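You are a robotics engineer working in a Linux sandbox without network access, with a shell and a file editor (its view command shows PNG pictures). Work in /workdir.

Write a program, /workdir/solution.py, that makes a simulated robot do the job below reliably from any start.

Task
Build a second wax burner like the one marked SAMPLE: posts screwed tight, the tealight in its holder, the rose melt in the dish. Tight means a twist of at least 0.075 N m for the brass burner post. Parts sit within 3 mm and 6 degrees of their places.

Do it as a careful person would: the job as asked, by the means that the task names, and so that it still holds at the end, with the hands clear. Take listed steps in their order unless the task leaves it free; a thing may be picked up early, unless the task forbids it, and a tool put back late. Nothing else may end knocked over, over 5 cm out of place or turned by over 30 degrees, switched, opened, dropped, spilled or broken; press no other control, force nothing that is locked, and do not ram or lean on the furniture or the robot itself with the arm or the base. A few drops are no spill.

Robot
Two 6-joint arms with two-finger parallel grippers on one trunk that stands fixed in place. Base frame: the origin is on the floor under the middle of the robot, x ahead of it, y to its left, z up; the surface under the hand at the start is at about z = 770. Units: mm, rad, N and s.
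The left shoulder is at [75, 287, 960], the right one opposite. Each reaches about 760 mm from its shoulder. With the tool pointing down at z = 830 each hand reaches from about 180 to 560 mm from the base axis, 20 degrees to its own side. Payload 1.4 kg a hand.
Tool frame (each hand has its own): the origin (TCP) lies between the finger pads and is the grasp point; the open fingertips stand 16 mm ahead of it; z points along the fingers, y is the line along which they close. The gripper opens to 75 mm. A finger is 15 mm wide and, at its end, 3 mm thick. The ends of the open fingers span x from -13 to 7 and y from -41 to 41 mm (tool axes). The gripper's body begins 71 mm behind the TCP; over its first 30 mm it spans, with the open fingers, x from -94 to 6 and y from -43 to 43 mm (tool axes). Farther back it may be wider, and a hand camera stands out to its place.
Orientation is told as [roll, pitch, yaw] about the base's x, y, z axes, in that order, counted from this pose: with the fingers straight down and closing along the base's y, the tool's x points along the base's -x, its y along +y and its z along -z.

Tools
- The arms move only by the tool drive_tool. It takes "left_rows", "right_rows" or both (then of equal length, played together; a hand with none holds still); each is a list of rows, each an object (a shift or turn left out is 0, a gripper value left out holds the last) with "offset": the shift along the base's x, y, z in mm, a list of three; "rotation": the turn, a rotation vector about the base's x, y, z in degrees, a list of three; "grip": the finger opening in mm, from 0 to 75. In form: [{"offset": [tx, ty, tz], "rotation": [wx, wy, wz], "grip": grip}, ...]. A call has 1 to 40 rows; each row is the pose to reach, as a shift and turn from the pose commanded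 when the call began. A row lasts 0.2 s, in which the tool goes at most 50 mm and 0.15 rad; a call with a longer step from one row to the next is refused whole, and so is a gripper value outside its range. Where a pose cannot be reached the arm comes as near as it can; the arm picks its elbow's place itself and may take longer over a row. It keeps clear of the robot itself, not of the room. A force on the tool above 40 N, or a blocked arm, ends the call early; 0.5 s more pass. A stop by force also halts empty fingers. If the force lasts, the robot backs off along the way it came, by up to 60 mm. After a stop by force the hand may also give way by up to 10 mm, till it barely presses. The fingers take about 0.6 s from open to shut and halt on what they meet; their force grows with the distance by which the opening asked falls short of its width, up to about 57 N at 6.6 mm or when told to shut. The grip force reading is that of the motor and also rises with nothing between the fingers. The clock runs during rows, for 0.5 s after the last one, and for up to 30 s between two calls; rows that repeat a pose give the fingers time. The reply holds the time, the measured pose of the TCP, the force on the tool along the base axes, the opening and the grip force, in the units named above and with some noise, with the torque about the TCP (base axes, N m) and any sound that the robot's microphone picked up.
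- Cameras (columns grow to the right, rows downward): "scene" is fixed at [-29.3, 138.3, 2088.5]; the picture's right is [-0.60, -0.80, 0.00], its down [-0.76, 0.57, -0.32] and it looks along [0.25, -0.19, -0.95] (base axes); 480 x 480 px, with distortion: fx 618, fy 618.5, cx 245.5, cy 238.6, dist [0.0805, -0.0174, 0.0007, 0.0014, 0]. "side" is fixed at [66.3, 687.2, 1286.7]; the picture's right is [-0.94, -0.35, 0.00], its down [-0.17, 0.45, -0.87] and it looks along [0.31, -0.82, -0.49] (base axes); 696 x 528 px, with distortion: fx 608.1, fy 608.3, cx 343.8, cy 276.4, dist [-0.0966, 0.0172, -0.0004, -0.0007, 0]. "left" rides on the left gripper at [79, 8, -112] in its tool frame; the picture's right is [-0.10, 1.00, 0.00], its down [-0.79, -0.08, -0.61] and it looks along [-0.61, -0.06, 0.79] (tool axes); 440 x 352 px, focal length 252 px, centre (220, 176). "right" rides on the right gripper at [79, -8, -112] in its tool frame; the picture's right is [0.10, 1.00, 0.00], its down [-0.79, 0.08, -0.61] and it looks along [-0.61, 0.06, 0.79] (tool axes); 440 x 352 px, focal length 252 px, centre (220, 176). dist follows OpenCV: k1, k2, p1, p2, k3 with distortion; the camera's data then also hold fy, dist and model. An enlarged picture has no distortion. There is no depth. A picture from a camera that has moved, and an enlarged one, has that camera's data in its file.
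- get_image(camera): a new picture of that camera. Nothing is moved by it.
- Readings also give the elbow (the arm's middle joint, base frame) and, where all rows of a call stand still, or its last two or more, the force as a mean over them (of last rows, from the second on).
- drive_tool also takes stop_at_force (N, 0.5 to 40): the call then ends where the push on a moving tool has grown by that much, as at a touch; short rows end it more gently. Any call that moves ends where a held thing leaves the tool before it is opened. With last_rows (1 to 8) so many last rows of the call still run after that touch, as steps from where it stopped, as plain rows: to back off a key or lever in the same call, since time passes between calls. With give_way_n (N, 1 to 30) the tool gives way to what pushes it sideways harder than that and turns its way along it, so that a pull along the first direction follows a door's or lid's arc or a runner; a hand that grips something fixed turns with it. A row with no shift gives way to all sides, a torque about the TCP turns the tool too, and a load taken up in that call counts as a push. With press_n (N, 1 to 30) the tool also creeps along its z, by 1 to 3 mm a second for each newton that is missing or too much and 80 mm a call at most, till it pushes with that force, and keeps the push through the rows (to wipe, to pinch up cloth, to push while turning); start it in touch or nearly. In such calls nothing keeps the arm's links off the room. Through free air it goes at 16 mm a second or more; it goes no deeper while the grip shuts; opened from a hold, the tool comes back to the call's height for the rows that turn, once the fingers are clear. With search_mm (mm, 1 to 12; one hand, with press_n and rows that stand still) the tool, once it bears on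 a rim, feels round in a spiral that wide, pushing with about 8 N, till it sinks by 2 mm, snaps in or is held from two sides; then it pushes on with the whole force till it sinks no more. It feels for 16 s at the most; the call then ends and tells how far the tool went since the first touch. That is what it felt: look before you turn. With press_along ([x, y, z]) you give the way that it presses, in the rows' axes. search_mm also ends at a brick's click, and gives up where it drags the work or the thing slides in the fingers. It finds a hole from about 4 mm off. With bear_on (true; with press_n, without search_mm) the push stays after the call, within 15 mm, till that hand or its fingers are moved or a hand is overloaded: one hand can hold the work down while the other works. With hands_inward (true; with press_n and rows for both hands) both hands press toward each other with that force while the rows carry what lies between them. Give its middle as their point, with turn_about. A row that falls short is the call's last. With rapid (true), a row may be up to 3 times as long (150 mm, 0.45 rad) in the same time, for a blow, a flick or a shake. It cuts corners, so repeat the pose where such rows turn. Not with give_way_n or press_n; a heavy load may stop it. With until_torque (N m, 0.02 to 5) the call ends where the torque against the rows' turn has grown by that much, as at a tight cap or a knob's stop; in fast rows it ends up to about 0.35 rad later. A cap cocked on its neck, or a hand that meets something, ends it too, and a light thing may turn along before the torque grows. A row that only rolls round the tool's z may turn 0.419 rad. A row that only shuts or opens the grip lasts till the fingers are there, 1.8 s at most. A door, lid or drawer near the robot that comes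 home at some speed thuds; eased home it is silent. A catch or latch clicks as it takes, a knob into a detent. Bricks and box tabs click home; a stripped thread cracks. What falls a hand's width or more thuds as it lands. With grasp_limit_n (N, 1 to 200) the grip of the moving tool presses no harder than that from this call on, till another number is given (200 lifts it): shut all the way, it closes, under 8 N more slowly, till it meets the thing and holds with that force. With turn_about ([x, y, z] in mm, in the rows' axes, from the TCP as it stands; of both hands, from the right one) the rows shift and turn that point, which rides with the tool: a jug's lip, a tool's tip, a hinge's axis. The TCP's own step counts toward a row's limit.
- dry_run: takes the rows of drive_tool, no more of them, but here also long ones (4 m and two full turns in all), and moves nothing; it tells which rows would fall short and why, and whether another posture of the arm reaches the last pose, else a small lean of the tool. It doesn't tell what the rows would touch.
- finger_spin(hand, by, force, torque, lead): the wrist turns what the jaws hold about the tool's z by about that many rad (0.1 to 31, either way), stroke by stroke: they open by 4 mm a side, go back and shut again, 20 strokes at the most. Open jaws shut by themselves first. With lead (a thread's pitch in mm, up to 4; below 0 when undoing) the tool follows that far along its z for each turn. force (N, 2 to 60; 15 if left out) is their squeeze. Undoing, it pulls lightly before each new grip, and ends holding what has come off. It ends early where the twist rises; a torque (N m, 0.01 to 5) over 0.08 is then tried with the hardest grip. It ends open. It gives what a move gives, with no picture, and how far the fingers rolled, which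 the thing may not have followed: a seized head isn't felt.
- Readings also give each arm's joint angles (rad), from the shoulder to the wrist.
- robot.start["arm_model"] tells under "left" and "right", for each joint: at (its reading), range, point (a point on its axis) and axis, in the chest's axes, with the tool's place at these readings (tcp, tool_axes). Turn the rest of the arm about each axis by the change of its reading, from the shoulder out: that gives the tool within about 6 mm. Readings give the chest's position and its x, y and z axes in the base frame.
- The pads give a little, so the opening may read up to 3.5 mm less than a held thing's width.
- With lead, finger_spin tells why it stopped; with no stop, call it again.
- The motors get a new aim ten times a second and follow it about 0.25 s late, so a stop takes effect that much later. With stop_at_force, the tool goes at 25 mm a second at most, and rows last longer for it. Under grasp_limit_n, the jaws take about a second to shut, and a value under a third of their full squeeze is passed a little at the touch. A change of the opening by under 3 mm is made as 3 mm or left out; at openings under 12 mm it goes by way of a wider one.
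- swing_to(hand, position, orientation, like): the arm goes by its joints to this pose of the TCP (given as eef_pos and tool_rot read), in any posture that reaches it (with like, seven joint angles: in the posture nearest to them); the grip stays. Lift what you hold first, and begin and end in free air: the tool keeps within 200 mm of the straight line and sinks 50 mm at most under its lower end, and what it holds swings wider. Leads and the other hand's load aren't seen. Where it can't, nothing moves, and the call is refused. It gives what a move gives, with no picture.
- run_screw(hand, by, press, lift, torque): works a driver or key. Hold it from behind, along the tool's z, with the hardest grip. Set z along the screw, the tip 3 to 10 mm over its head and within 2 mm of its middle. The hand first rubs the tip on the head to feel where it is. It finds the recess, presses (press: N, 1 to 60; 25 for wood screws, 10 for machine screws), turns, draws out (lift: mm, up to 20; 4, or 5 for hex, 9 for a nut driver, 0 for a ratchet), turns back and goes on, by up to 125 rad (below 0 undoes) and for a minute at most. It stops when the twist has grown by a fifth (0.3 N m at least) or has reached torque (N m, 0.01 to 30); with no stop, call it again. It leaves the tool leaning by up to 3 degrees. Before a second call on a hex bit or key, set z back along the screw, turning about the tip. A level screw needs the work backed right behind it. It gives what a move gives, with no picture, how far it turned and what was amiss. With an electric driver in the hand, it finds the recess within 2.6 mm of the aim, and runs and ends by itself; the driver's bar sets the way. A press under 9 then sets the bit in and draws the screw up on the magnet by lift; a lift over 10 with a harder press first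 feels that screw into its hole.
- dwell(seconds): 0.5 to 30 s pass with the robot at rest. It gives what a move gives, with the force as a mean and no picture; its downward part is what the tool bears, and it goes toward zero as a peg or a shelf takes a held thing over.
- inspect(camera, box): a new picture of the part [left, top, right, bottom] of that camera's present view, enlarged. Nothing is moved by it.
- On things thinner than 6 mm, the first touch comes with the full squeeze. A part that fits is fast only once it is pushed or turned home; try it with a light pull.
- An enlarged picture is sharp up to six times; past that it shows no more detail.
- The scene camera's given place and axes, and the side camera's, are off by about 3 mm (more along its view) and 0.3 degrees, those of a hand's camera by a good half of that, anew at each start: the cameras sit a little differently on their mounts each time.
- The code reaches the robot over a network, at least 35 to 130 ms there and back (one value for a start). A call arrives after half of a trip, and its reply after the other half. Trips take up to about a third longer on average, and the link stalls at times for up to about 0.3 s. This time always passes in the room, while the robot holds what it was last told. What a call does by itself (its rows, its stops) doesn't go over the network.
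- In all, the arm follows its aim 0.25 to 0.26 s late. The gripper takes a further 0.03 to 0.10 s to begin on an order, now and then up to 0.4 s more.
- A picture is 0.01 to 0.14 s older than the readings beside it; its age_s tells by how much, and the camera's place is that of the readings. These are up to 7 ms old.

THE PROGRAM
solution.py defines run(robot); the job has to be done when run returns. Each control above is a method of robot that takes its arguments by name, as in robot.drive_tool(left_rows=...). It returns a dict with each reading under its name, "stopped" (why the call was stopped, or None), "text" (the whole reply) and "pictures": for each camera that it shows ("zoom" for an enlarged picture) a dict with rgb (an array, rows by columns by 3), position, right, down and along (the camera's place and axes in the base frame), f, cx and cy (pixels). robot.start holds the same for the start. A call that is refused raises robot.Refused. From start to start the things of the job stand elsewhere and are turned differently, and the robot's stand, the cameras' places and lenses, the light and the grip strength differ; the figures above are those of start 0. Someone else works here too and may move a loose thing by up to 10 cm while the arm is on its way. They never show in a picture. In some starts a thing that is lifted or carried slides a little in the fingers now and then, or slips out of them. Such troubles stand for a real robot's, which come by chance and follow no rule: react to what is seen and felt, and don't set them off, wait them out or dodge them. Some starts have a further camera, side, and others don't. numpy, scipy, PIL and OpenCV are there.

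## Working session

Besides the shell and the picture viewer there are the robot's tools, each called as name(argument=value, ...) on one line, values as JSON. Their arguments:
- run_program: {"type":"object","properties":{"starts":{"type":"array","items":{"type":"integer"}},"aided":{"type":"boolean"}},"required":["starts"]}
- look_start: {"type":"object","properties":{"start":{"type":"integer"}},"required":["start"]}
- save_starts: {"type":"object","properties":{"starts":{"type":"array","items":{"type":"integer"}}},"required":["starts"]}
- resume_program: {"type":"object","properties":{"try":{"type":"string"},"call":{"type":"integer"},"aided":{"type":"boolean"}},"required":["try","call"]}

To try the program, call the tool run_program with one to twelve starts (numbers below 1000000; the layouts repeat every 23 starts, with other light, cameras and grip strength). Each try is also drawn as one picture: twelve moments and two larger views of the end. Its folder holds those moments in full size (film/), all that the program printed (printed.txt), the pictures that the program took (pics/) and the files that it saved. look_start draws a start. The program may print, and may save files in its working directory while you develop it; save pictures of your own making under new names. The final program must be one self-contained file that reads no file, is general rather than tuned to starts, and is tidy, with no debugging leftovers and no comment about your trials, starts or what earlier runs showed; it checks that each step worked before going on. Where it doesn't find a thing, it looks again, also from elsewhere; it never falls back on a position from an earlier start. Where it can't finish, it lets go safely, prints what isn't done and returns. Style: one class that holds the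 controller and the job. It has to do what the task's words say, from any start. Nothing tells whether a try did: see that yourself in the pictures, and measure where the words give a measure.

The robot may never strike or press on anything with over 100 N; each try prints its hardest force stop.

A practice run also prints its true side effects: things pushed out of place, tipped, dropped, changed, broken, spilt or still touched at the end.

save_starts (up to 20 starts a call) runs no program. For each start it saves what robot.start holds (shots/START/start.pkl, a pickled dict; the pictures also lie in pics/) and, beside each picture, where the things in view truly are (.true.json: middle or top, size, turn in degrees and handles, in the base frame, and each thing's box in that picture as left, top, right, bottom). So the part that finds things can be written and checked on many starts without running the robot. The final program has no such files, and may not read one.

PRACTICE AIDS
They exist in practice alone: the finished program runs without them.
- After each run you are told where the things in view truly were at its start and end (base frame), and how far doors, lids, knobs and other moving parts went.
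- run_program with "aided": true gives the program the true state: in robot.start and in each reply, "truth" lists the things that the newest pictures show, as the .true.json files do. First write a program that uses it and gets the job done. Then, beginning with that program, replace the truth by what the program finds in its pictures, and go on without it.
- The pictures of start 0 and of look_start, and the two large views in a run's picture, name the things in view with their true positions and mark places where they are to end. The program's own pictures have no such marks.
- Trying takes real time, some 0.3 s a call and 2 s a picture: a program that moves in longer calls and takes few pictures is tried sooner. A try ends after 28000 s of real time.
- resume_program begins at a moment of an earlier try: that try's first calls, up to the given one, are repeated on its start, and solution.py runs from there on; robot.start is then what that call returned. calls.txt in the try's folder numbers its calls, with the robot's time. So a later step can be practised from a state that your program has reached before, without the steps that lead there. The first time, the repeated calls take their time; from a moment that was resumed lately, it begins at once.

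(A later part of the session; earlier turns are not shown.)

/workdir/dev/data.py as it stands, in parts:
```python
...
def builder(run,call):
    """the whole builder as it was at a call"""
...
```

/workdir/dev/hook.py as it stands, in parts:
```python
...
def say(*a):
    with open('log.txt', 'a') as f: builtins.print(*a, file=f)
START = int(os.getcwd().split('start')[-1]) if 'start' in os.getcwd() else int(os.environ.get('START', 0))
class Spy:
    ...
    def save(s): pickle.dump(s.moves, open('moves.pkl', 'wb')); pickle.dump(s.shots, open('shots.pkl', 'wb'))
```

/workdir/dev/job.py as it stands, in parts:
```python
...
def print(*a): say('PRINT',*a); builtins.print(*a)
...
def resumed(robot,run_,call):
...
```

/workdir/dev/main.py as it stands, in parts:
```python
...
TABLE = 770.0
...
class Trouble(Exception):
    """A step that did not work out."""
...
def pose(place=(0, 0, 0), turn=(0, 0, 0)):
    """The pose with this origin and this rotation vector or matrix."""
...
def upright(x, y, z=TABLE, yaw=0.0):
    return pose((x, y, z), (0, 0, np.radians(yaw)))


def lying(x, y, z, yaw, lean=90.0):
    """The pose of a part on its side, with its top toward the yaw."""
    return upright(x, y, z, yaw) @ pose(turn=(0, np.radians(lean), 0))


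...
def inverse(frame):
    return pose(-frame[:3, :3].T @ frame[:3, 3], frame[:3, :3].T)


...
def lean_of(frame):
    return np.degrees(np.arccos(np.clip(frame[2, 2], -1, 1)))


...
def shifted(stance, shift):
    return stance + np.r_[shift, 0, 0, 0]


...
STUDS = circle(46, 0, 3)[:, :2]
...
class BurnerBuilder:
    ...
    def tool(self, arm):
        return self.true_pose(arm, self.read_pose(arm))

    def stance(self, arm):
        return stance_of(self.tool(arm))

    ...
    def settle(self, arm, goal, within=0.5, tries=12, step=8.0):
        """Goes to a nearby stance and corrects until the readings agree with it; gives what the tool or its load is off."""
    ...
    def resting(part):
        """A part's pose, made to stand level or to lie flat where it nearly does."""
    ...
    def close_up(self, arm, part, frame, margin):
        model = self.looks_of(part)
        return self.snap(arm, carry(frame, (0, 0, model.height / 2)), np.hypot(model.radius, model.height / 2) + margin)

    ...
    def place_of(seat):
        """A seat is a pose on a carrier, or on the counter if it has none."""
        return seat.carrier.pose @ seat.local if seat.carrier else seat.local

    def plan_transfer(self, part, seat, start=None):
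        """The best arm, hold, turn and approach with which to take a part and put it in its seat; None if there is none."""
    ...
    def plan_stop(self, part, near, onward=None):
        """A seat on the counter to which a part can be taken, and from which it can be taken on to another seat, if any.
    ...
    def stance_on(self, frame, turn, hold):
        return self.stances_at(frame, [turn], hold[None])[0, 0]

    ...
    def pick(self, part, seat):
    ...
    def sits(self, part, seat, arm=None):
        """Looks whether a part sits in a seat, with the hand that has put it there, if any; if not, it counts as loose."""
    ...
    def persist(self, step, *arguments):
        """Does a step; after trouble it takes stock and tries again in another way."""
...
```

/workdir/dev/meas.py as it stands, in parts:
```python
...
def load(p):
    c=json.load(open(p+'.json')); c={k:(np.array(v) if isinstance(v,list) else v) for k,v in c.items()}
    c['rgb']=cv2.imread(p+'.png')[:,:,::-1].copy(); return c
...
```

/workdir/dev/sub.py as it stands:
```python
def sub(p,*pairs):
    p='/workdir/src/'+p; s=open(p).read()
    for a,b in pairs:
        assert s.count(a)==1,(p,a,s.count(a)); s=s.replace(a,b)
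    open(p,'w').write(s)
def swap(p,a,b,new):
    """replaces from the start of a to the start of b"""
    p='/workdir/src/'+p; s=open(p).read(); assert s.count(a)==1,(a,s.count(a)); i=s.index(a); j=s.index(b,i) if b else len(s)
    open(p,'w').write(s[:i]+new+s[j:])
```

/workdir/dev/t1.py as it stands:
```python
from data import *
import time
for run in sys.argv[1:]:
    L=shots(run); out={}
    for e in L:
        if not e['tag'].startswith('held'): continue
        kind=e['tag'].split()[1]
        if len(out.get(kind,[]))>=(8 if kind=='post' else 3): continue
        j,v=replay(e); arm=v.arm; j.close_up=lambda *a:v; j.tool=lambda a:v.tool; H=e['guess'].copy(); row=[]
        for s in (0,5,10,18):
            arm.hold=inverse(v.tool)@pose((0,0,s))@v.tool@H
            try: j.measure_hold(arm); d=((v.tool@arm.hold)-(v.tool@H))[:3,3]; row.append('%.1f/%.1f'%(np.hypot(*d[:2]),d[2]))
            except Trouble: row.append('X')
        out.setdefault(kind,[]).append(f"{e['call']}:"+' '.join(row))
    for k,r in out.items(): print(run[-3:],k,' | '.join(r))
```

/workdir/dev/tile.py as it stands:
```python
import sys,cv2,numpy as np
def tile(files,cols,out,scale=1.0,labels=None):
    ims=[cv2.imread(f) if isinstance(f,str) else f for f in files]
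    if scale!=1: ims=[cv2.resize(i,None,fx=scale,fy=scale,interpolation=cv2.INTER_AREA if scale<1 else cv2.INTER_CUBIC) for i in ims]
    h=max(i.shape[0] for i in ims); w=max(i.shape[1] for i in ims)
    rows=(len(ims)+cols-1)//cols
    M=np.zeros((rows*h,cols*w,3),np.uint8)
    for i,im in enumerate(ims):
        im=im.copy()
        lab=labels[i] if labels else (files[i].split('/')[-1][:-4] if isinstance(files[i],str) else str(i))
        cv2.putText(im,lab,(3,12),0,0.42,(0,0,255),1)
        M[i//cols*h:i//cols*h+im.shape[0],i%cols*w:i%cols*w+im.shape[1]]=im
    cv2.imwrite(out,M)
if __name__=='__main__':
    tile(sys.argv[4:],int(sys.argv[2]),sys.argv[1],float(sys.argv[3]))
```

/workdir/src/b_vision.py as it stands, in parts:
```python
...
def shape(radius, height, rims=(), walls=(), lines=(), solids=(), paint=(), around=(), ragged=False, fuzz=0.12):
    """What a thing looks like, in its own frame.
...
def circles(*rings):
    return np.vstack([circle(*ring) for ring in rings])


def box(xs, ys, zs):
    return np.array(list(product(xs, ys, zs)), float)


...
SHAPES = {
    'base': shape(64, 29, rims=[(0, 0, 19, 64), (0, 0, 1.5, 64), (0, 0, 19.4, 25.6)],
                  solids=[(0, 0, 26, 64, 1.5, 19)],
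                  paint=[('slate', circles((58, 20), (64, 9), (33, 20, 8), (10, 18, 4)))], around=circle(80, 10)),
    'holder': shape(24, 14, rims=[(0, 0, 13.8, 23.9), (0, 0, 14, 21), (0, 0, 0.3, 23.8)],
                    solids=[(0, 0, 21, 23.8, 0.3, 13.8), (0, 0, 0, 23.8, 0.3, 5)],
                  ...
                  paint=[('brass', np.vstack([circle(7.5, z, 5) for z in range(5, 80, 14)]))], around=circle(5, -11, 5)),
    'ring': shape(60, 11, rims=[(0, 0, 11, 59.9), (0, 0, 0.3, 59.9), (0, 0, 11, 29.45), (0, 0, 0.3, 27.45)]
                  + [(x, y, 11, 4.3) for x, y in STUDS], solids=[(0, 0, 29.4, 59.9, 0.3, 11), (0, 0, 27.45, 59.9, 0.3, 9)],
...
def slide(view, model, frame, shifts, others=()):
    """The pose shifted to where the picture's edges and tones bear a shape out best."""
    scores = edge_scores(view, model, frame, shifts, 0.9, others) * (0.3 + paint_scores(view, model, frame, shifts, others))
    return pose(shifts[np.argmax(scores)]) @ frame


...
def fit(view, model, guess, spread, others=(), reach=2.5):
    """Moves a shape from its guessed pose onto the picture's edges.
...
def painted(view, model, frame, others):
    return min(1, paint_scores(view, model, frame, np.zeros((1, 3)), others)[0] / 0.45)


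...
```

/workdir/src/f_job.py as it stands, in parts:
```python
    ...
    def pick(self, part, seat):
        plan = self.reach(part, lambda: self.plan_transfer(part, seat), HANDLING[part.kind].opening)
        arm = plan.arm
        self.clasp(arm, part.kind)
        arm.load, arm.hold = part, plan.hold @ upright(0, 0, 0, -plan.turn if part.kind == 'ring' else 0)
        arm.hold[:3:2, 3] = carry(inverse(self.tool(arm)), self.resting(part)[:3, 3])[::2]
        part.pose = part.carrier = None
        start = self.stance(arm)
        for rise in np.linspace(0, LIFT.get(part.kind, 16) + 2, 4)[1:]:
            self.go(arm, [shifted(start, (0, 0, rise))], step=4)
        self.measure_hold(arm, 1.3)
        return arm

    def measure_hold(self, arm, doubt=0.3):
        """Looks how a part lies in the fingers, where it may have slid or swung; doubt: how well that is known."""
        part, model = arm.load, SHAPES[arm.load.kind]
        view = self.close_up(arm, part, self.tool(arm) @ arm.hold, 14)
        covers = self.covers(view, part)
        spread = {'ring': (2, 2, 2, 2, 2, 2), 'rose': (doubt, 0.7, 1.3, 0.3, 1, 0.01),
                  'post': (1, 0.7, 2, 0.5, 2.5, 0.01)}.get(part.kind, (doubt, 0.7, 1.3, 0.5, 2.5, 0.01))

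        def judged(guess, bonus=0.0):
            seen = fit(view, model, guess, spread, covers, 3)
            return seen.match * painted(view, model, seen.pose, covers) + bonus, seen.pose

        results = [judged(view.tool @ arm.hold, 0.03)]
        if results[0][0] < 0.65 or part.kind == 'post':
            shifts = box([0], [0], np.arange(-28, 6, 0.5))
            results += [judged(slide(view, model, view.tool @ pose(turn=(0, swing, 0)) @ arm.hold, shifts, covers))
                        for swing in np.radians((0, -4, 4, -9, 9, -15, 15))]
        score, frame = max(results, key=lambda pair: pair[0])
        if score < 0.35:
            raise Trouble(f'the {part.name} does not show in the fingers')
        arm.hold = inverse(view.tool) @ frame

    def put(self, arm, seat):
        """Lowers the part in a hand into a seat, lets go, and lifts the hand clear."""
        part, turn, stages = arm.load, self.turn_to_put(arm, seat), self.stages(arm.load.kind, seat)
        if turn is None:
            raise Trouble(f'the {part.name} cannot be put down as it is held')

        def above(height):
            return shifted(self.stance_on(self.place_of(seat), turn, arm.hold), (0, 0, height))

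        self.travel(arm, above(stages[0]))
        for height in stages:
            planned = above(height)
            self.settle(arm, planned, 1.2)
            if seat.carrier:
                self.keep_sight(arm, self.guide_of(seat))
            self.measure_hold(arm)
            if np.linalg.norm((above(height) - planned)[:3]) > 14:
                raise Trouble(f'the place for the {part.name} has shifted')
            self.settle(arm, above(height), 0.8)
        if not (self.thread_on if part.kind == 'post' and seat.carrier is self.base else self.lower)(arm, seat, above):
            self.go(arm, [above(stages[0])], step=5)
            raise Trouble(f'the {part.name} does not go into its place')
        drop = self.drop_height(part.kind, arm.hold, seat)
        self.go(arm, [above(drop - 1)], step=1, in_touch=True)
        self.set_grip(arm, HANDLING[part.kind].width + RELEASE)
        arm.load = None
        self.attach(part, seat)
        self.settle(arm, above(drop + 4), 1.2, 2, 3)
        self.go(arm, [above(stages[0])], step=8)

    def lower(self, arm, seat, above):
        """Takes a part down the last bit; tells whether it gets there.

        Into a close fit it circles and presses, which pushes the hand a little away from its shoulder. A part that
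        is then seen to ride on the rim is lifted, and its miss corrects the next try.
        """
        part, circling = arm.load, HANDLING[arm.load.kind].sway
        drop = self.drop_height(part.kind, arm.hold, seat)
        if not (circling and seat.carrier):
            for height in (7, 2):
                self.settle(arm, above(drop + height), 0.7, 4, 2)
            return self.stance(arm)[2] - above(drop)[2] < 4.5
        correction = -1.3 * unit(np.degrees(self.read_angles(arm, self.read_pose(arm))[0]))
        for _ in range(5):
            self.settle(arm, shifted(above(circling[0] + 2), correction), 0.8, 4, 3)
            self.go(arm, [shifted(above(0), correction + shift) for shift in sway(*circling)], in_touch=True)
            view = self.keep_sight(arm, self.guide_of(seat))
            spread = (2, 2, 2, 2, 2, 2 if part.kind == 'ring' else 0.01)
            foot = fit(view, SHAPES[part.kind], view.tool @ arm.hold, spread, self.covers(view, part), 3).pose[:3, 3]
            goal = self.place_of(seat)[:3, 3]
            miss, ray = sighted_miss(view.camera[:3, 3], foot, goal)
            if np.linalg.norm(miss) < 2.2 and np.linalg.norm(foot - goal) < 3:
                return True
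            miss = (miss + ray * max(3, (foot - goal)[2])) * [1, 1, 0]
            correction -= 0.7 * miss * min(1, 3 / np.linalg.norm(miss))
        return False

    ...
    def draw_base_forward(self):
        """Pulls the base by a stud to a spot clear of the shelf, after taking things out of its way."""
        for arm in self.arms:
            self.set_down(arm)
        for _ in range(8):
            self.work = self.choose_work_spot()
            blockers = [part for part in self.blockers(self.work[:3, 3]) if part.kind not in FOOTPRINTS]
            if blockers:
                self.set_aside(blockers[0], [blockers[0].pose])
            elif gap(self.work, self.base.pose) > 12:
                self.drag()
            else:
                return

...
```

View /workdir/dev/t.png

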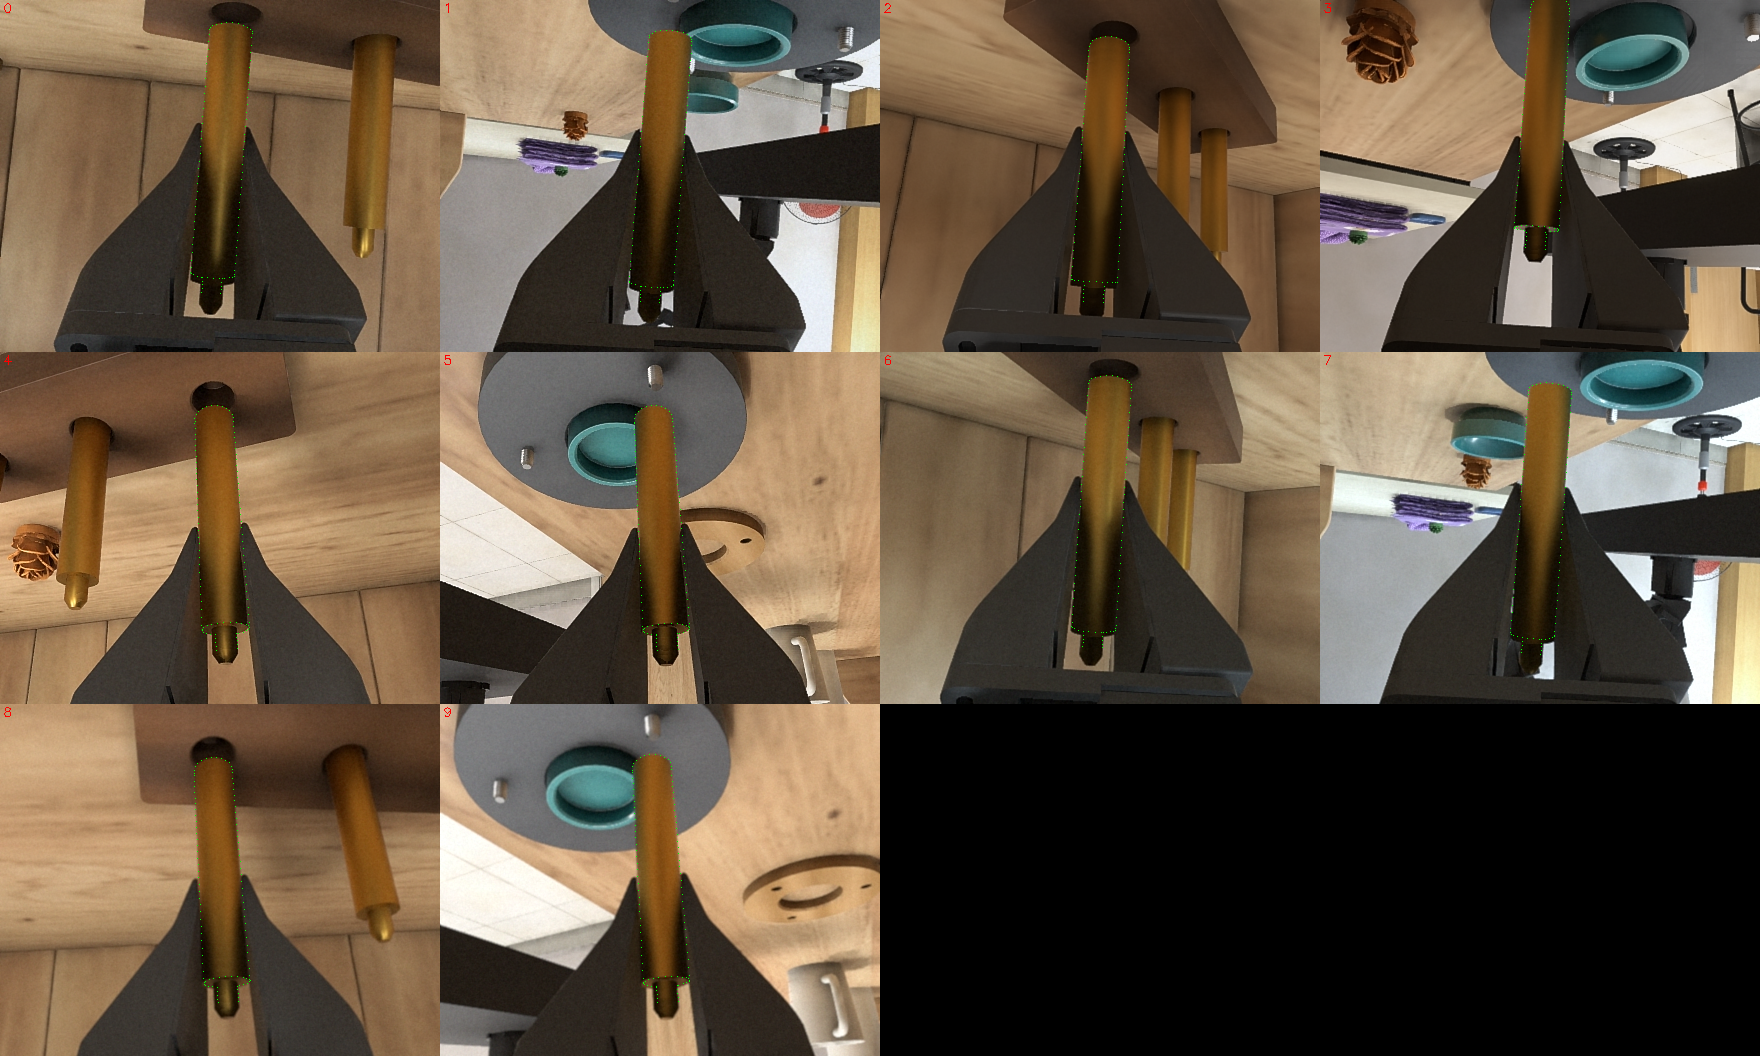

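```bash
cd /workdir/dev; cat > /tmp/e.py <<'EOF'
from sub import *
sub('b_vision.py',
("""    'ring': shape(60, 11,""","""    'post foot': shape(7.5, 12, rims=[(0, 0, 0.3, 7.5)], walls=[(0, 0, 7.5, 2, 12)], solids=[(0, 0, 0, 7.5, 0.3, 84.5)],
                       paint=[('brass', circles((7.5, 3, 16), (7.5, 8, 16)))], around=circles((7.5, -3, 16), (7.5, -7, 16))),
    'ring': shape(60, 11,"""))
swap('f_job.py','    def measure_hold(','    def put(','''    def measure_hold(self, arm, fresh=False):
        """Looks how a part lies in the fingers: freshly taken it may lie a little off, later it may have slid down or swung."""
        part, model = arm.load, SHAPES[arm.load.kind]
        view = self.close_up(arm, part, self.tool(arm) @ arm.hold, 32 if part.kind == 'post' else 14)
        covers, doubt = self.covers(view, part), 1.3 if fresh else 0.3
        spread = {'ring': (2, 2, 2, 2, 2, 2), 'rose': (doubt, 0.7, 1.3, 0.3, 1, 0.01),
                  'post': (1, 0.7, 2, 0.5, 2, 0.01)}.get(part.kind, (doubt, 0.7, 1.3, 0.5, 2.5, 0.01))

        def judged(guess, bonus):
            seen = fit(view, model, guess, spread, covers, 2.5)
            return seen.match * painted(view, model, seen.pose, covers) + bonus, seen.pose

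        def slid(swing):
            guess = view.tool @ pose(turn=(0, np.radians(swing), 0)) @ arm.hold
            tip = SHAPES['post foot'] if part.kind == 'post' else model
            return judged(slide(view, tip, guess, box([0], [0], np.arange(-28, 5, 0.5)), covers), -abs(swing) / 100)

        results = [judged(view.tool @ arm.hold, 0.05 if fresh or part.kind == 'rose' else -0.03), slid(0)]
        if max(score for score, _ in results) < 0.55:
            results += [slid(swing) for swing in (-5, 5, -10, 10, -16, 16)]
        score, frame = max(results, key=lambda pair: pair[0])
        if score < 0.3:
            raise Trouble(f'the {part.name} does not show in the fingers')
        arm.hold = inverse(view.tool) @ frame

''')
sub('f_job.py',('self.measure_hold(arm, 1.3)','self.measure_hold(arm, fresh=True)'))
EOF
PYTHONPATH=. python3 /tmp/e.py; ./mk job;(python3 t1.py 033_start230 033_start238 > o1.txt 2>&1 &  python3 t1.py 033_start245 033_start240 > o2.txt 2>&1; wait); cat o1.txt o2.txt | grep -v -E 'ring|dish'
```

```text
2009 solution.py
230 holder 148:0.0/0.0 0.0/0.0 0.0/0.0 0.0/0.0 | 152:0.1/0.1 0.1/0.0 0.1/0.0 0.1/0.0 | 163:0.0/0.0 0.0/0.0 0.0/0.0 0.0/0.0
230 post 196:0.1/-2.8 0.1/-2.8 0.1/-2.8 0.1/-2.9 | 203:0.0/0.0 0.0/0.0 0.0/0.0 0.1/-0.0 | 209:0.2/-0.0 0.2/-0.0 0.2/-0.0 0.3/-0.1 | 358:0.1/-0.1 0.1/-0.1 0.1/-0.1 0.2/-0.1 | 362:0.0/0.0 0.0/0.0 0.0/0.0 0.0/0.0 | 367:0.1/-0.0 0.1/-0.0 0.1/-0.0 0.2/-0.1 | 518:0.4/-0.2 0.4/-0.2 0.4/-0.2 0.4/-0.2 | 524:0.1/0.0 0.1/0.0 0.1/0.0 0.2/-0.0
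230 tealight 704:0.0/-0.0 0.0/-0.0 0.0/-0.0 0.0/-0.0 | 709:0.0/-0.0 0.0/-0.0 0.0/-0.0 0.0/-0.0 | 714:0.0/-0.0 0.0/-0.0 0.0/-0.0 0.0/-0.0
230 rose 839:0.0/0.0 0.3/0.4 0.0/0.0 0.0/0.0 | 847:0.0/0.1 0.3/0.5 0.1/-0.1 0.1/-0.1 | 851:0.1/0.4 0.2/0.2 0.2/0.2 0.2/0.2
238 holder 141:0.1/0.1 0.1/0.1 0.1/0.1 0.1/0.1 | 145:0.1/0.1 0.1/0.1 0.1/0.1 0.1/0.1 | 149:0.1/0.1 0.1/0.1 0.1/0.0 0.1/0.0
238 post 173:0.1/-0.1 0.1/-0.1 0.1/-0.1 0.1/-0.1 | 182:0.1/-13.2 0.1/-13.2 0.3/-15.6 2.4/-10.1 | 192:0.3/-16.9 0.3/-16.9 0.3/-16.9 3.0/-10.8 | 209:0.4/0.0 0.4/0.0 0.4/0.0 0.4/0.0 | 213:0.3/0.1 0.3/0.1 0.3/0.1 0.3/0.0 | 225:0.1/0.0 0.1/0.0 0.1/0.0 0.1/0.0 | 327:0.2/-0.1 0.2/-0.1 0.2/-0.1 0.2/-0.1 | 331:0.0/0.0 0.0/0.0 0.0/0.0 0.0/0.0
238 tealight 597:0.1/0.1 0.1/0.1 0.1/0.1 0.1/0.1 | 600:0.0/0.0 0.0/0.0 0.0/0.0 0.0/0.0 | 603:0.0/0.0 0.0/0.0 0.0/0.0 0.0/0.0
245 holder 88:0.1/0.0 0.1/0.0 0.1/0.0 0.1/0.0 | 93:0.1/0.1 0.1/0.1 0.1/0.1 0.1/0.1 | 102:0.0/0.0 0.0/0.0 0.0/0.0 0.0/0.0
245 post 222:0.0/-0.0 0.7/0.6 0.7/0.6 0.7/0.6 | 227:0.2/-0.2 0.2/-0.2 0.2/-0.2 0.2/-0.2 | 231:0.1/-0.1 0.1/-0.1 0.1/-0.1 0.1/-0.1 | 367:0.0/-0.1 0.1/0.1 0.1/0.1 0.1/0.1 | 371:0.1/-0.1 0.1/-0.1 0.1/-0.1 0.1/-0.1 | 383:0.1/-0.1 0.1/-0.1 0.1/-0.1 0.1/-0.1 | 514:0.2/0.1 0.2/0.1 0.2/0.1 0.2/0.1 | 518:0.3/0.3 0.3/0.3 0.3/0.3 0.3/0.3
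245 tealight 664:0.1/-0.1 0.1/-0.1 0.1/-0.1 0.1/-0.1 | 668:0.0/0.0 0.0/0.0 0.0/0.0 0.0/0.0 | 672:0.0/0.0 0.0/0.0 0.0/0.0 0.0/0.0
245 rose 772:0.1/0.1 0.1/0.1 0.1/0.1 0.1/0.1 | 777:0.1/0.1 0.1/0.1 0.1/0.1 0.1/0.1 | 786:0.1/0.1 0.1/0.0 0.1/0.0 0.1/0.0
240 holder 146:0.0/-0.0 0.0/-0.0 0.0/-0.0 0.0/-0.0 | 150:0.1/0.1 0.1/0.1 0.1/0.1 0.1/0.1 | 157:0.1/0.0 0.1/0.0 0.1/0.0 0.1/0.0
240 post 186:0.1/-0.1 0.1/-0.1 0.1/-0.1 0.1/-0.1 | 191:0.1/-0.0 0.1/-0.0 0.1/-0.0 0.1/-0.0 | 197:0.2/-0.1 0.2/-0.1 0.2/-0.1 0.2/-0.1 | 340:0.3/-0.1 0.3/-0.1 0.3/-0.1 0.3/-0.1 | 344:0.2/-0.1 0.2/-0.1 0.2/-0.1 0.2/-0.1 | 352:0.1/0.1 0.1/0.1 0.1/0.1 0.1/0.1 | 465:0.5/-0.2 0.5/-0.2 0.5/-0.2 0.5/-0.2 | 470:0.0/0.0 0.0/0.0 0.0/0.0 0.0/-0.0
240 tealight 623:0.0/0.0 0.0/0.0 0.0/0.0 0.0/-0.0 | 628:0.0/-0.1 0.0/-0.1 0.0/-0.1 0.0/-0.1 | 636:0.0/0.0 0.0/0.0 0.0/0.0 0.0/0.0
240 rose 770:0.0/0.1 0.3/0.5 0.1/0.1 0.1/0.1 | 775:0.0/0.0 0.3/0.5 0.1/0.2 0.1/0.2 | 779:0.0/0.0 0.2/0.4 0.1/0.1 0.1/0.1
```

```bash
cd /workdir/dev; cat ins_body.py; echo ----; cat rest_body.py; for r in 231 232 235 239 243 244 238; do echo $r; ./lg ../runs/033_start$r | grep -E 'install|mount_post|pick|put' | head -12 | tr '\n' ';'; echo; done; sed -n 125,132p ../runs/033_start231/calls.txt | cut -c1-150
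```

```text
def find_stud(self, view, stud, reach):
    covers = self.covers(view, self.base)
    self.note(self.base, fit(view, self.looks_of(self.base), self.base.pose, (2, 2, 0.3, 0.1, 0.1, 0.01), covers, 4).pose)
    guess = self.base.pose @ upright(*stud, 0)
    if reach:
        shifts = grid(reach, reach, 0.4)
        guess = pose(shifts[np.argmax(edge_scores(view, SHAPES['stud'], guess, shifts, 0.25, covers))]) @ guess
    seen = fit(view, SHAPES['stud'], guess, (0.7, 0.7, 0.01, 0.01, 0.01, 0.01), covers, 1.2)
    if seen.match > 0.6:
        x, y, _ = carry(inverse(self.base.pose), seen.pose[:3, 3])
        self.note(self.base, self.base.pose @ pose(turn=(0, 0, np.arctan2(y, x) - np.arctan2(stud[1], stud[0]))))
        return seen.pose, seen.match
    return self.base.pose @ upright(*stud, 0), seen.match
def thread_on(self, arm, yaw, stud, R, TW, DEEP, spy):
    out=[]; correction=np.zeros(3); G=lambda t=0: self.stance_on(upright(*carry(self.base.pose,(*stud,24)),yaw),t,arm.hold)
    goal=G(); ahead,across=unit(goal[3]),unit(goal[3]+90); loc=lambda d:np.round([d@ahead,d@across,d[2]],1).tolist()
    for attempt in range(8):
        N=30; env=np.minimum(1,2*np.sin(np.linspace(0, np.pi, N)))
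        sway = R * env[:, None] * unit(60.0 * np.arange(N)) + np.outer(np.interp(np.arange(N),[0,8,N-6],[8,2,-DEEP]), [0, 0, 1]) + correction
        tw = TW * env * np.sin(np.arange(N)*2*np.pi/8) * (np.arange(N)>=8)
        self.go(arm, [shifted(G(), correction+(0, 0, 13))] * 2 + [shifted(G(t), s) for s,t in zip(sway,tw)], in_touch=True)
        view = self.snap(arm, carry(self.base.pose, (*stud, 30)), 32)
        seen = fit(view, SHAPES['post'], view.tool @ arm.hold, (1, 1, 3, 1, 2, .01), [], 3); hold=arm.hold; arm.hold = inverse(view.tool) @ seen.pose
        S, m = find_stud(self, view, stud, 0); turned=np.degrees(twist(inverse(hold)@arm.hold)[4]); arm.hold=hold
        spy.shots[-1]['things']=[('post',seen.pose),('stud',S)]
        top, foot = carry(S, (0, 0, 28.6)), seen.pose[:3, 3]
        ray = (foot - view.camera[:3, 3]) / (foot[2] - view.camera[2, 3])
        miss = foot - top - ray * (foot - top)[2]
        z=min([t for t in spy.truth if t['name']==NAMES['post']],key=lambda t:t['centre'][1])['centre'][2]-842
        sunk = miss[:2] @ ray[:2] / (ray[:2] @ ray[:2]); aside=np.linalg.norm((miss-sunk*ray)[:2])
        out.append('%s s%.1f r%.1f t%d %.1f°'%(loc(miss)[:2],sunk,(foot-top)[2]+4.6,z,turned))
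        if sunk>3.8 and aside<1.2: return True, correction, out
        if aside>0.8 or sunk<0.5: correction = correction - miss * (0.6 if attempt else 0.8)
    return False, correction, out
def run(robot):
    j,spy=resumed(robot,'022_start3',235); arm=j.arms[0]
    try:
        j.set_grip(arm,0,200)
        stud=min(STUDS,key=lambda s:np.linalg.norm(carry(j.base.pose,(*s,0))[:2]-[398.7,52.6]))
        H=j.tool(arm)@arm.hold; yaw=yaw_of(H)
        G=lambda t=0: j.stance_on(upright(*carry(j.base.pose,(*stud,24)),yaw),t,arm.hold)
        for n in range(16):
            j.settle(arm,shifted(G(),(0,0,19)),1.5); j.measure_hold(arm)
            S,m=find_stud(j,j.snap(arm,carry(j.base.pose,(*stud,30)),32),stud,5)
            j.settle(arm,shifted(G(),(0,0,13)),1.0)
            R,TW,DEEP=((2.5,0,7),(0,6,7),(2,6,5),(3.5,0,5))[n%4]; ok,cor,out=thread_on(j,arm,yaw,stud,R,TW,DEEP,spy)
            say('X',R,TW,DEEP,ok,'%.2f'%m,'lean %.1f'%lean_of(j.tool(arm)@arm.hold),*out)
            for k in range(4):
                j.go(arm,[shifted(G(4+6*np.sin(i*np.pi/4)),cor+2*unit(60*i)+[0,0,i*.45]) for i in range(36)],step=20,in_touch=True)
                if carry(j.tool(arm),arm.hold[:3,3])[2]>803: break
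            else: say('stuck'); break
    except Exception: say(traceback.format_exc())
    spy.save()
----
def run(robot):
    j,spy=resumed(robot,'030_start22',653)
    try:
        for p in j.riders(j.base):
            if p.kind=='post': p.local[2,3]=20
        for name in ('tealight', 'ring', 'dish', 'rose'): j.persist(j.install, j.parts[name])
        for arm in j.arms: j.park(arm)
    except Exception: say(traceback.format_exc())
    spy.save()
231
143 252s install holder;143 252s pick holder seat:base;168 293s put left seat:base;198 !!! install Trouble(the holder does not show in its place); self.persist(self.install, self.parts[holder]);
232
69 120s pick tealight seat:[331.17 207.1 ];82 138s put left seat:[331.17 207.1 ];161 285s install holder;161 285s pick holder seat:base;172 301s put right seat:base;195 !!! install Trouble(the holder does not show in its place); self.persist(self.install, self.parts[holder]);
235
132 254s install holder;132 254s pick holder seat:base;154 288s put right seat:base;179 !!! install Trouble(the holder does not sit right);179 326s install holder;179 326s pick holder seat:base;200 360s install holder;200 360s put left seat:base;231 !!! install Trouble(the holder does not show in its place); self.persist(self.install, self.parts[holder]);
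239
124 236s install holder;124 236s pick holder seat:base;138 256s put right seat:base;162 !!! install Trouble(the holder does not show in its place); self.persist(self.install, self.parts[holder]);
243
92 153s pick tealight seat:[ 461.77 -380.18];104 170s put right seat:[ 461.77 -380.18];123 196s pick ring seat:[ 642.27 -339.68];136 214s put right seat:[ 642.27 -339.68];162 250s pick dish seat:[668.02 146.07];178 275s put left seat:[668.02 146.07];289 513s install holder;289 513s install holder;289 513s install holder;289 513s install holder;289 513s install holder;289 513s install holder;
244
82 122s pick holder seat:[314.96 109.71];96 143s put right seat:[314.96 109.71];104 160s pick tealight seat:[ 312.46 -312.79];123 190s put right seat:[ 312.46 -312.79];182 274s pick holder seat:[314.96 109.71];197 304s put left seat:[314.96 109.71];273 472s install holder;273 472s pick holder seat:base;290 501s put left seat:base; self.persist(self.install, self.parts[holder]);
238
129 245s install holder;129 245s pick holder seat:base;141 264s put right seat:base;160 291s mount_post ;160 291s pick post 1 seat:base;173 310s put right seat:base;204 !!! put Trouble(the post 1 does not go into its place);204 351s mount_post ;204 351s put right seat:base;209 !!! put Trouble(the place for the post 1 has shifted);209 357s mount_post ;209 357s put right seat:base;
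125 211.8 s inspect
126 217.1 s drive_tool
127 221.1 s drive_tool
128 222.2 s drive_tool
129 222.3 s inspect
130 226.0 s drive_tool
131 226.1 s inspect
132 230.4 s drive_tool
```

```bash
cd /workdir/dev; cat > t3.py <<'EOF'
from data import *
import time
j=builder('033_start230',195); kind=sys.argv[1]
for a in j.arms: a.load=None
p=j.parts['post 1' if kind=='post' else kind]; 
if kind!='post': j.parts['post 1'].pose=upright(600,300)
for n in('post 1','post 2','post 3'):
    if j.parts[n].pose is None and j.parts[n] is not p: j.parts[n].pose=upright(600,300)
print({n:q.pose[:2,3].astype(int).tolist() for n,q in j.parts.items() if q.pose is not None})
m=SHAPES[kind]
seat=Record(carrier=j.base,local=upright(*STUDS[0],24)) if kind=='post' else Record(carrier=j.base,local=upright(0,0,109))
for xy in eval(sys.argv[2]):
    row=[]
    for yaw in range(0,360,45):
        t0=time.time(); p.carrier=None; p.pose=lying(*xy,TABLE+m.radius,yaw)@pose((0,0,-m.height/2))
        try:
            s=j.plan_stop(p,[p.pose,j.place_of(seat)],seat); pl=j.plan_transfer(p,s); st=j.stance_on(j.resting(p),pl.turn,pl.hold)
            row.append('%d:%s%s t%.0f m%.0f(%.0fs)'%(yaw,'L' if lean_of(s.local)>5 else 'U',pl.arm.name[0],st[4],pl.merit,time.time()-t0))
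        except Trouble: row.append('%d:NONE(%.0fs)'%(yaw,time.time()-t0))
    print(xy,*row,flush=True)
EOF
(timeout 560 python3 t3.py post "[(330,120),(450,30),(520,-30),(420,260)]" > o1.txt 2>&1 &  timeout 560 python3 t3.py rose "[(330,120),(450,30),(520,-30),(420,260)]" > o2.txt 2>&1; wait); cat o1.txt o2.txt
```

```text
{'sample': [628, -228], 'base': [350, -79], 'block': [563, 44], 'holder': [350, -79], 'post 1': [555, -8], 'post 2': [563, 44], 'post 3': [571, 99], 'tealight': [336, -394], 'ring': [431, -229], 'dish': [302, 49], 'rose': [361, 286]}
(330, 120) 0:Ul t-28 m30(2s) 45:Ul t-28 m30(2s) 90:Ul t-28 m29(2s) 135:Ul t25 m19(2s) 180:Ur t-28 m25(2s) 225:Ul t25 m17(2s) 270:Ur t25 m14(2s) 315:Ul t-20 m25(2s)
(450, 30) 0:Lr t25 m13(4s) 45:Lr t25 m14(4s) 90:Ul t-36 m24(1s) 135:Ur t-28 m30(1s) 180:Ul t25 m18(1s) 225:Ul t-20 m23(1s) 270:Ur t25 m11(1s) 315:Lr t25 m12(4s)
(520, -30) 0:NONE(5s) 45:Lr t25 m7(3s) 90:NONE(5s) 135:Ur t-28 m17(1s) 180:Ur t25 m11(1s) 225:Ur t25 m11(1s) 270:NONE(6s) 315:NONE(6s)
(420, 260) 0:Ul t-20 m18(2s) 45:Ul t-20 m18(2s) 90:Ul t25 m17(2s) 135:Ul t25 m18(1s) 180:Ul t25 m19(1s) 225:Ul t-28 m27(1s) 270:Ul t-28 m30(1s) 315:Ul t-20 m24(2s)
{'sample': [628, -228], 'base': [350, -79], 'block': [563, 44], 'holder': [350, -79], 'post 1': [600, 300], 'post 2': [563, 44], 'post 3': [571, 99], 'tealight': [336, -394], 'ring': [431, -229], 'dish': [302, 49], 'rose': [361, 286]}
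(330, 120) 0:Ul t-35 m27(1s) 45:Ul t-36 m29(1s) 90:Ul t-36 m28(1s) 135:Ll t25 m26(3s) 180:Ur t-35 m17(1s) 225:Ll t25 m26(3s) 270:Ll t-28 m8(3s) 315:Ur t-35 m16(1s)
(450, 30) 0:Lr t25 m28(3s) 45:Lr t25 m29(3s) 90:Ul t-35 m13(1s) 135:Ur t-36 m26(1s) 180:Ll t25 m27(3s) 225:Ll t25 m26(3s) 270:Ll t25 m27(6s) 315:Lr t25 m27(3s)
(520, -30) 0:NONE(4s) 45:Lr t25 m16(3s) 90:NONE(4s) 135:NONE(5s) 180:NONE(4s) 225:Ll t25 m12(3s) 270:NONE(4s) 315:NONE(4s)
(420, 260) 0:Ll t-20 m22(2s) 45:Ll t-20 m24(3s) 90:Ll t25 m26(3s) 135:Ll t25 m27(2s) 180:Ll t25 m28(3s) 225:Ul t-36 m28(1s) 270:Ul t-36 m29(1s) 315:Ll t-28 m26(3s)
```

```bash
cd /workdir/dev; cat > hold_body.py <<'EOF'
CASES={231:168,232:172,235:154,239:138}
def run(robot):
    j,spy=resumed(robot,f'033_start{START}',CASES[START])
    try:
        h=j.parts['holder']; seat=Record(carrier=j.base,local=upright(0,0,16))
        j.persist(j.install,h)
        for k in range(3):
            arm=j.pick(h,seat); j.setbacks=[(arm,j.stance(arm))]; j.put(arm,seat); j.sits(h,seat,arm)
            if not h.carrier: j.lost.append(h); j.persist(j.install,h)
    except Exception: say(traceback.format_exc())
    spy.save()
EOF
./mkx hold
```

```text
2020 solution.py
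```

resume_program(try="033_start231", call=168, aided=true)

```text
start 231: the program ran to its end; ended at 567 s after 178 calls; force stops 0; side effects: none; picture: runs/034_start231/film.png
truly, at the start (base frame, mm): slate burner base middle [470.0, 59.0, 784.0], turned 101.0 degrees; tealight holder middle [396.0, -128.0, 777.0], turned -20.0 degrees; tealight middle [553.0, -251.0, 778.0], turned 162.0 degrees; wooden burner ring middle [523.0, -111.0, 776.0], turned -88.0 degrees; melting dish middle [453.0, 200.0, 782.0], turned -64.0 degrees; wax rose melt middle [371.0, 374.0, 787.0], turned -64.0 degrees; brass burner post middle [618.0, 321.0, 824.0], turned -97.0 degrees; brass burner post middle [611.0, 267.0, 824.0], turned -97.0 degrees; brass burner post middle [604.0, 212.0, 824.0], turned -97.0 degrees; measuring jug middle [465.0, -482.0, 830.0], turned 70.0 degrees; post block middle [611.0, 267.0, 781.0], turned -97.0 degrees; small candle box middle [668.0, 330.0, 1147.0], turned -85.0 degrees; small candle box middle [678.0, 240.0, 1147.0], turned -95.0 degrees; small candle box middle [668.0, 140.0, 1147.0], turned -92.0 degrees; nine-petal silicone mould middle [678.0, -410.0, 1119.0], turned 120.0 degrees; four-petal silicone mould middle [678.0, -530.0, 1119.0], turned 150.0 degrees
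truly, at the end (base frame, mm): slate burner base middle [389.0, 64.0, 784.0], turned 84.0 degrees; tealight holder middle [389.0, 65.0, 793.0], turned 63.0 degrees; tealight middle [553.0, -251.0, 778.0], turned 162.0 degrees; wooden burner ring middle [523.0, -111.0, 776.0], turned -88.0 degrees; melting dish middle [453.0, 200.0, 782.0], turned -64.0 degrees; wax rose melt middle [371.0, 374.0, 787.0], turned -64.0 degrees; brass burner post middle [618.0, 321.0, 824.0], turned -97.0 degrees; brass burner post middle [611.0, 267.0, 824.0], turned -97.0 degrees; brass burner post middle [604.0, 212.0, 824.0], turned -97.0 degrees; measuring jug middle [465.0, -482.0, 830.0], turned 70.0 degrees; post block middle [611.0, 267.0, 781.0], turned -97.0 degrees; sample wax burner middle [682.0, -130.0, 846.0], turned -90.0 degrees; top hutch drawer middle [477.0, -200.0, 604.0], slid to 0.0 (shut 0.0, open 368.0); small candle box middle [668.0, 140.0, 1147.0], turned -92.0 degrees; nine-petal silicone mould middle [678.0, -410.0, 1119.0], turned 120.0 degrees; six-petal silicone mould middle [678.0, -300.0, 1119.0], turned 90.0 degrees
truly, parts that move: top hutch drawer slides from 0 (shut) to 368 (open) mm: 0 at the start, 0 to 0 on the way, 0 at the end; middle hutch drawer slides from 0 (shut) to 368 (open) mm: 0 at the start, 0 to 0 on the way, 0 at the end
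```

```bash
cd /workdir/dev; ./lg ../runs/034_start231 | sed 's/array//g' | grep -v -E '^ *([.~] |clasp)' | cut -c1-170
```

```text
0 293s install holder
0 293s put left seat:base
 h 5 holder [ 7.1 0.2 26.4] ax [-0.36 0. -0.93] m0.77 lean 1.1 [ 1.3 0.3 -0.1] open 46.2
 h 11 holder [ 7.2 0.2 26.2] ax [-0.36 -0. -0.93] m0.75 lean 0.6 [ 0.6 -1. 0.4] open 46.2
 press 20 miss [ 2.3 -4. ] off [-1.3 -1. 4.2] m0.75 true [ 0. -2. 797.]
 press 24 miss [-0.1 0.1] off [ 0.2 -0.1 -0.3] m0.59 true [ 1. -1. 793.]
 lower 24 True [ 0.9 0.3 -0.4] drop 0.0 [0.1, 0.4, 3.4]
 s 31 holder (([-0.2, -0.2, -0.1]), 0.2) [ 0.2 -0.9 0.8]
 sits holder True
31 342s pick holder seat:base
 plan left [388. 65. 807. -35. 20. -0.] [ 0. 0. 48.] 32 
 h 43 holder [ 4.7 0.2 20.9] ax [-0.35 0. -0.94] m0.83 lean 0.3 [ 1.2 -0.2 0.5] open 46.5
43 358s put left seat:base
 h 47 holder [ 4.7 0.2 21. ] ax [-0.35 0. -0.94] m0.87 lean 0.6 [1.8 0. 0.9] open 46.5
 h 55 holder [ 4.7 0.2 21. ] ax [-0.35 0. -0.94] m0.86 lean 0.4 [ 1. -0.5 0.5] open 46.5
 press 61 miss [-3.2 -4.3] off [-2. 0.4 4.1] m0.81 true [ -2. -1. 797.]
 press 67 miss [-0.1 0. ] off [-0. 0.3 0.3] m0.68 true [ 0. -1. 793.]
 lower 67 True [ 1.7 0. -0.5] drop 0.7 [-0.6, 0.7, 1.3]
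 s 73 holder (([-0. , -0.2, -0.1]), 0.6) [-0.8 -0.2 0.9]
 sits holder True
73 404s pick holder seat:base
 plan right [388. 63. 807. 44. 20. 0.] [ 0. 0. 48.] 32 
 h 87 holder [ 7.4 0.1 19.1] ax [-0.35 0. -0.94] m0.87 lean 0.3 [-1.1 -1.3 1.5] open 46.9
87 428s put right seat:base
 h 91 holder [ 7.5 0.1 19.1] ax [-0.35 -0. -0.94] m0.76 lean 0.5 [ 0.4 -1.1 0.4] open 46.9
 h 107 holder [ 7.5 0.2 19. ] ax [-0.35 -0. -0.94] m0.79 lean 0.4 [ 0.3 -1.4 0.8] open 46.9
 press 115 miss [1.5 6.3] off [3.3 2. 3.9] m0.69 true [ 3. 2. 797.]
 press 121 miss [-2.1 7.1] off [-0.3 2.7 4. ] m0.82 true [ -1. 3. 797.]
 press 127 miss [ 0.2 -0.9] off [ 0.3 -1.1 0.2] m0.66 true [ 0. -1. 793.]
 lower 127 True [-0.9 -2.2 0.6] drop 1.6 [1.7, 1.2, 0.1]
 s 134 holder (([1.2, 0.4, 1.3]), 0.9) [ 0.2 -0.1 1.8]
 sits holder True
134 503s pick holder seat:base
 plan left [388. 63. 810. -36. 20. 0.] [ 0. 0. 48.] 32 
 h 152 holder [ 9.3 0.1 23.8] ax [-0.35 -0. -0.94] m0.78 lean 0.4 [ 1.1 -0.4 0.7] open 46.2
152 533s put left seat:base
 h 156 holder [ 9.3 0.1 23.8] ax [-0.35 0. -0.94] m0.85 lean 0.3 [ 0.8 -0.7 0. ] open 46.2
 h 160 holder [ 9.4 0.1 23.6] ax [-0.35 0. -0.94] m0.87 lean 0.2 [ 0.8 -0.8 0. ] open 46.2
 press 170 miss [ 0.1 -0.2] off [-0. -0.3 0.1] m0.66 true [ 1. 0. 793.]
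 lower 170 True [-1. -0.7 -0.4] drop 0.0 [-0.2, -0.6, 1.2]
 s 176 holder (([-0.3, -0.4, -0.1]), 0.1) [2.2 0.1 0.9]
 sits holder True
```

resume_program(try="033_start239", call=138, aided=true)

```text
start 239: the program ran to its end; ended at 506 s after 167 calls; force stops 0; side effects: none; picture: runs/035_start239/film.png
truly, at the start (base frame, mm): slate burner base middle [421.0, -89.0, 784.0], turned -97.0 degrees; tealight holder middle [458.0, -203.0, 777.0], turned 98.0 degrees; tealight middle [564.0, -108.0, 778.0], turned -16.0 degrees; wooden burner ring middle [437.0, -359.0, 776.0], turned -42.0 degrees; melting dish middle [452.0, 56.0, 782.0], turned 31.0 degrees; wax rose melt middle [300.0, 66.0, 787.0], turned -120.0 degrees; brass burner post middle [555.0, 108.0, 824.0], turned -82.0 degrees; brass burner post middle [563.0, 54.0, 824.0], turned -82.0 degrees; brass burner post middle [571.0, -1.0, 824.0], turned -82.0 degrees; post block middle [563.0, 54.0, 781.0], turned -82.0 degrees; small candle box middle [618.0, 180.0, 1147.0], turned -85.0 degrees; small candle box middle [628.0, 90.0, 1147.0], turned -95.0 degrees; small candle box middle [618.0, -10.0, 1147.0], turned -92.0 degrees; sample wax burner middle [632.0, -280.0, 846.0], turned -90.0 degrees
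truly, at the end (base frame, mm): slate burner base middle [364.0, -106.0, 784.0], turned -109.0 degrees; tealight holder middle [365.0, -106.0, 793.0], turned -176.0 degrees; tealight middle [564.0, -108.0, 778.0], turned -16.0 degrees; wooden burner ring middle [437.0, -359.0, 776.0], turned -42.0 degrees; melting dish middle [452.0, 56.0, 782.0], turned 31.0 degrees; wax rose melt middle [300.0, 66.0, 787.0], turned -120.0 degrees; brass burner post middle [555.0, 108.0, 824.0], turned -82.0 degrees; brass burner post middle [563.0, 54.0, 824.0], turned -82.0 degrees; brass burner post middle [571.0, -1.0, 824.0], turned -82.0 degrees; post block middle [563.0, 54.0, 781.0], turned -82.0 degrees; sample wax burner middle [632.0, -280.0, 846.0], turned -90.0 degrees; small candle box middle [618.0, -10.0, 1147.0], turned -92.0 degrees; small candle box middle [628.0, 90.0, 1147.0], turned -95.0 degrees; small candle box middle [618.0, 180.0, 1147.0], turned -85.0 degrees
truly, parts that move: top hutch drawer slides from 0 (shut) to 368 (open) mm: 0 at the start, 0 to 0 on the way, 0 at the end; middle hutch drawer slides from 0 (shut) to 368 (open) mm: 0 at the start, 0 to 0 on the way, 0 at the end
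```

```bash
cd /workdir/dev; ./lg ../runs/035_start239 | sed 's/array//g' | grep -v -E '^ *([.~] |clasp|h )' | cut -c1-170; ./lg ../runs/034_start231 | sed 's/array//g' | grep -A12 -E '^ *h (55|107)' | cut -c1-150
```

```text
0 256s install holder
0 256s put right seat:base
 press 24 miss [-0.8 -0.3] off [-1. -0.5 0.2] m0.74 true [ 0. 1. 793.]
 lower 24 True [-1.5 -0.5 -0.3] drop 0.0 [0, -1.1, 3.9]
 s 30 holder (([-0.4, -0.3, -0. ]), 0.2) [ 0.4 -0.8 0.2]
 sits holder True
30 297s pick holder seat:base
 plan right [ 362. -107. 807. 31. 20. -0.] [ 0. 0. 48.] 32 
43 314s put right seat:base
 press 58 miss [1.2 6.7] off [2. 2.1 4. ] m0.85 true [ 2. 4. 797.]
 press 64 miss [0.4 4.3] off [1.2 0. 3.7] m0.85 true [ 1. 2. 796.]
 press 70 miss [-0.2 0. ] off [-0.1 -0.7 0.6] m0.81 true [ 0. 1. 793.]
 lower 70 True [-1.2 -1.4 0.5] drop 1.0 [0.1, -0.2, 1.4]
 s 76 holder (([ 0.1, 0.1, -0.1]), 0.3) [0.8 0.5 0.6]
 sits holder True
76 370s pick holder seat:base
 plan left [ 364. -104. 808. -49. 20. 0.] [ 0. 0. 48.] 32 
95 401s put left seat:base
 press 116 miss [0. 1.] off [0.3 1.6 0.5] m0.86 true [ 0. 1. 793.]
 lower 116 True [ 1. -0.9 0.5] drop 1.6 [-1.1, 0.9, 1.5]
 s 123 holder (([-0.2, 0.9, 0. ]), 0.5) [0.7 1.2 1. ]
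 sits holder True
123 441s pick holder seat:base
 plan right [ 363. -105. 808. 31. 20. 0.] [ 0. 0. 48.] 32 
142 472s put right seat:base
 press 159 miss [ 0.6 -0.2] off [ 0.7 -0.7 0.4] m0.78 true [ 1. 0. 793.]
 lower 159 True [-0.3 -0.9 0.2] drop 0.2 [0.1, 1.2, 1.2]
 s 165 holder (([ 0.6, -0.2, -0. ]), 0.4) [0.6 0.2 0.5]
 sits holder True
 h 55 holder [ 4.7 0.2 21. ] ax [-0.35 0. -0.94] m0.86 lean 0.4 [ 1. -0.5 0.5] open 46.5
 ~ 56 z821 [-0.2 0.5 -0.9] [-1.5, 1.3, 0.3]
 ~ 59 z818 [-0.6 -0.2 -0.3] [1.4, -1.4, -1.9]
 . 61 l base Mz 0.0 0.74 0.74 0.72 [-0.5 -1.3 0.5] -65.7
 press 61 miss [-3.2 -4.3] off [-2. 0.4 4.1] m0.81 true [ -2. -1. 797.]
 ~ 65 z817 [ 0.2 -0.4 0.1] [1.5, -0.8, -0.9]
 . 67 l base Mz 0.0 0.81 0.81 0.69 [-0.5 -1.4 1.2] -65.6
 press 67 miss [-0.1 0. ] off [-0. 0.3 0.3] m0.68 true [ 0. -1. 793.]
 lower 67 True [ 1.7 0. -0.5] drop 0.7 [-0.6, 0.7, 1.3]
 ~ 70 z813 [-0.6 -0.4 0.2] [-0.3, 0.2, 0.2]
 . 72 l base Mz 0.0 0.81 0.81 0.85 [-0.6 -1.1 1.5] -65.6
 s 73 holder (([-0. , -0.2, -0.1]), 0.6) [-0.8 -0.2 0.9]
 sits holder True
--
 h 107 holder [ 7.5 0.2 19. ] ax [-0.35 -0. -0.94] m0.79 lean 0.4 [ 0.3 -1.4 0.8] open 46.9
 ~ 109 z820 [0.2 0.4 0.4] [7.6, 5.7, -0.7]
 ~ 113 z817 [0.3 0.6 2.4] [3.2, 3.3, 0.1]
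 . 115 r base Mz -0.02 0.84 0.84 0.58 [0.6 0.5 0.6] -65.6
 press 115 miss [1.5 6.3] off [3.3 2. 3.9] m0.69 true [ 3. 2. 797.]
 ~ 119 z817 [-0.9 -0.3 0.3] [0.2, -0.3, -0.4]
 . 121 r base Mz 0.02 0.79 0.79 0.57 [1. 0.1 0.8] -65.7
 press 121 miss [-2.1 7.1] off [-0.3 2.7 4. ] m0.82 true [ -1. 3. 797.]
 ~ 125 z817 [-0.2 -0.2 1.7] [-0.2, 0.1, -0.3]
 . 127 r base Mz -0.01 0.80 0.80 0.57 [0.5 0.6 0.9] -65.6
 press 127 miss [ 0.2 -0.9] off [ 0.3 -1.1 0.2] m0.66 true [ 0. -1. 793.]
 lower 127 True [-0.9 -2.2 0.6] drop 1.6 [1.7, 1.2, 0.1]
 ~ 131 z813 [-0.2 -0.4 -2.6] [0.8, 0, -0.7]
```

```bash
cd /workdir/dev; cat > /tmp/e.py <<'EOF'
from sub import *
sub('f_job.py',('''        for _ in range(5):
            self.settle(arm, shifted(above(circling''','''        for _ in range(8):
            self.settle(arm, shifted(above(circling'''))
EOF
PYTHONPATH=. python3 /tmp/e.py; ./mk job; cp -r ../src /tmp/src_036
```

```text
2009 solution.py
```

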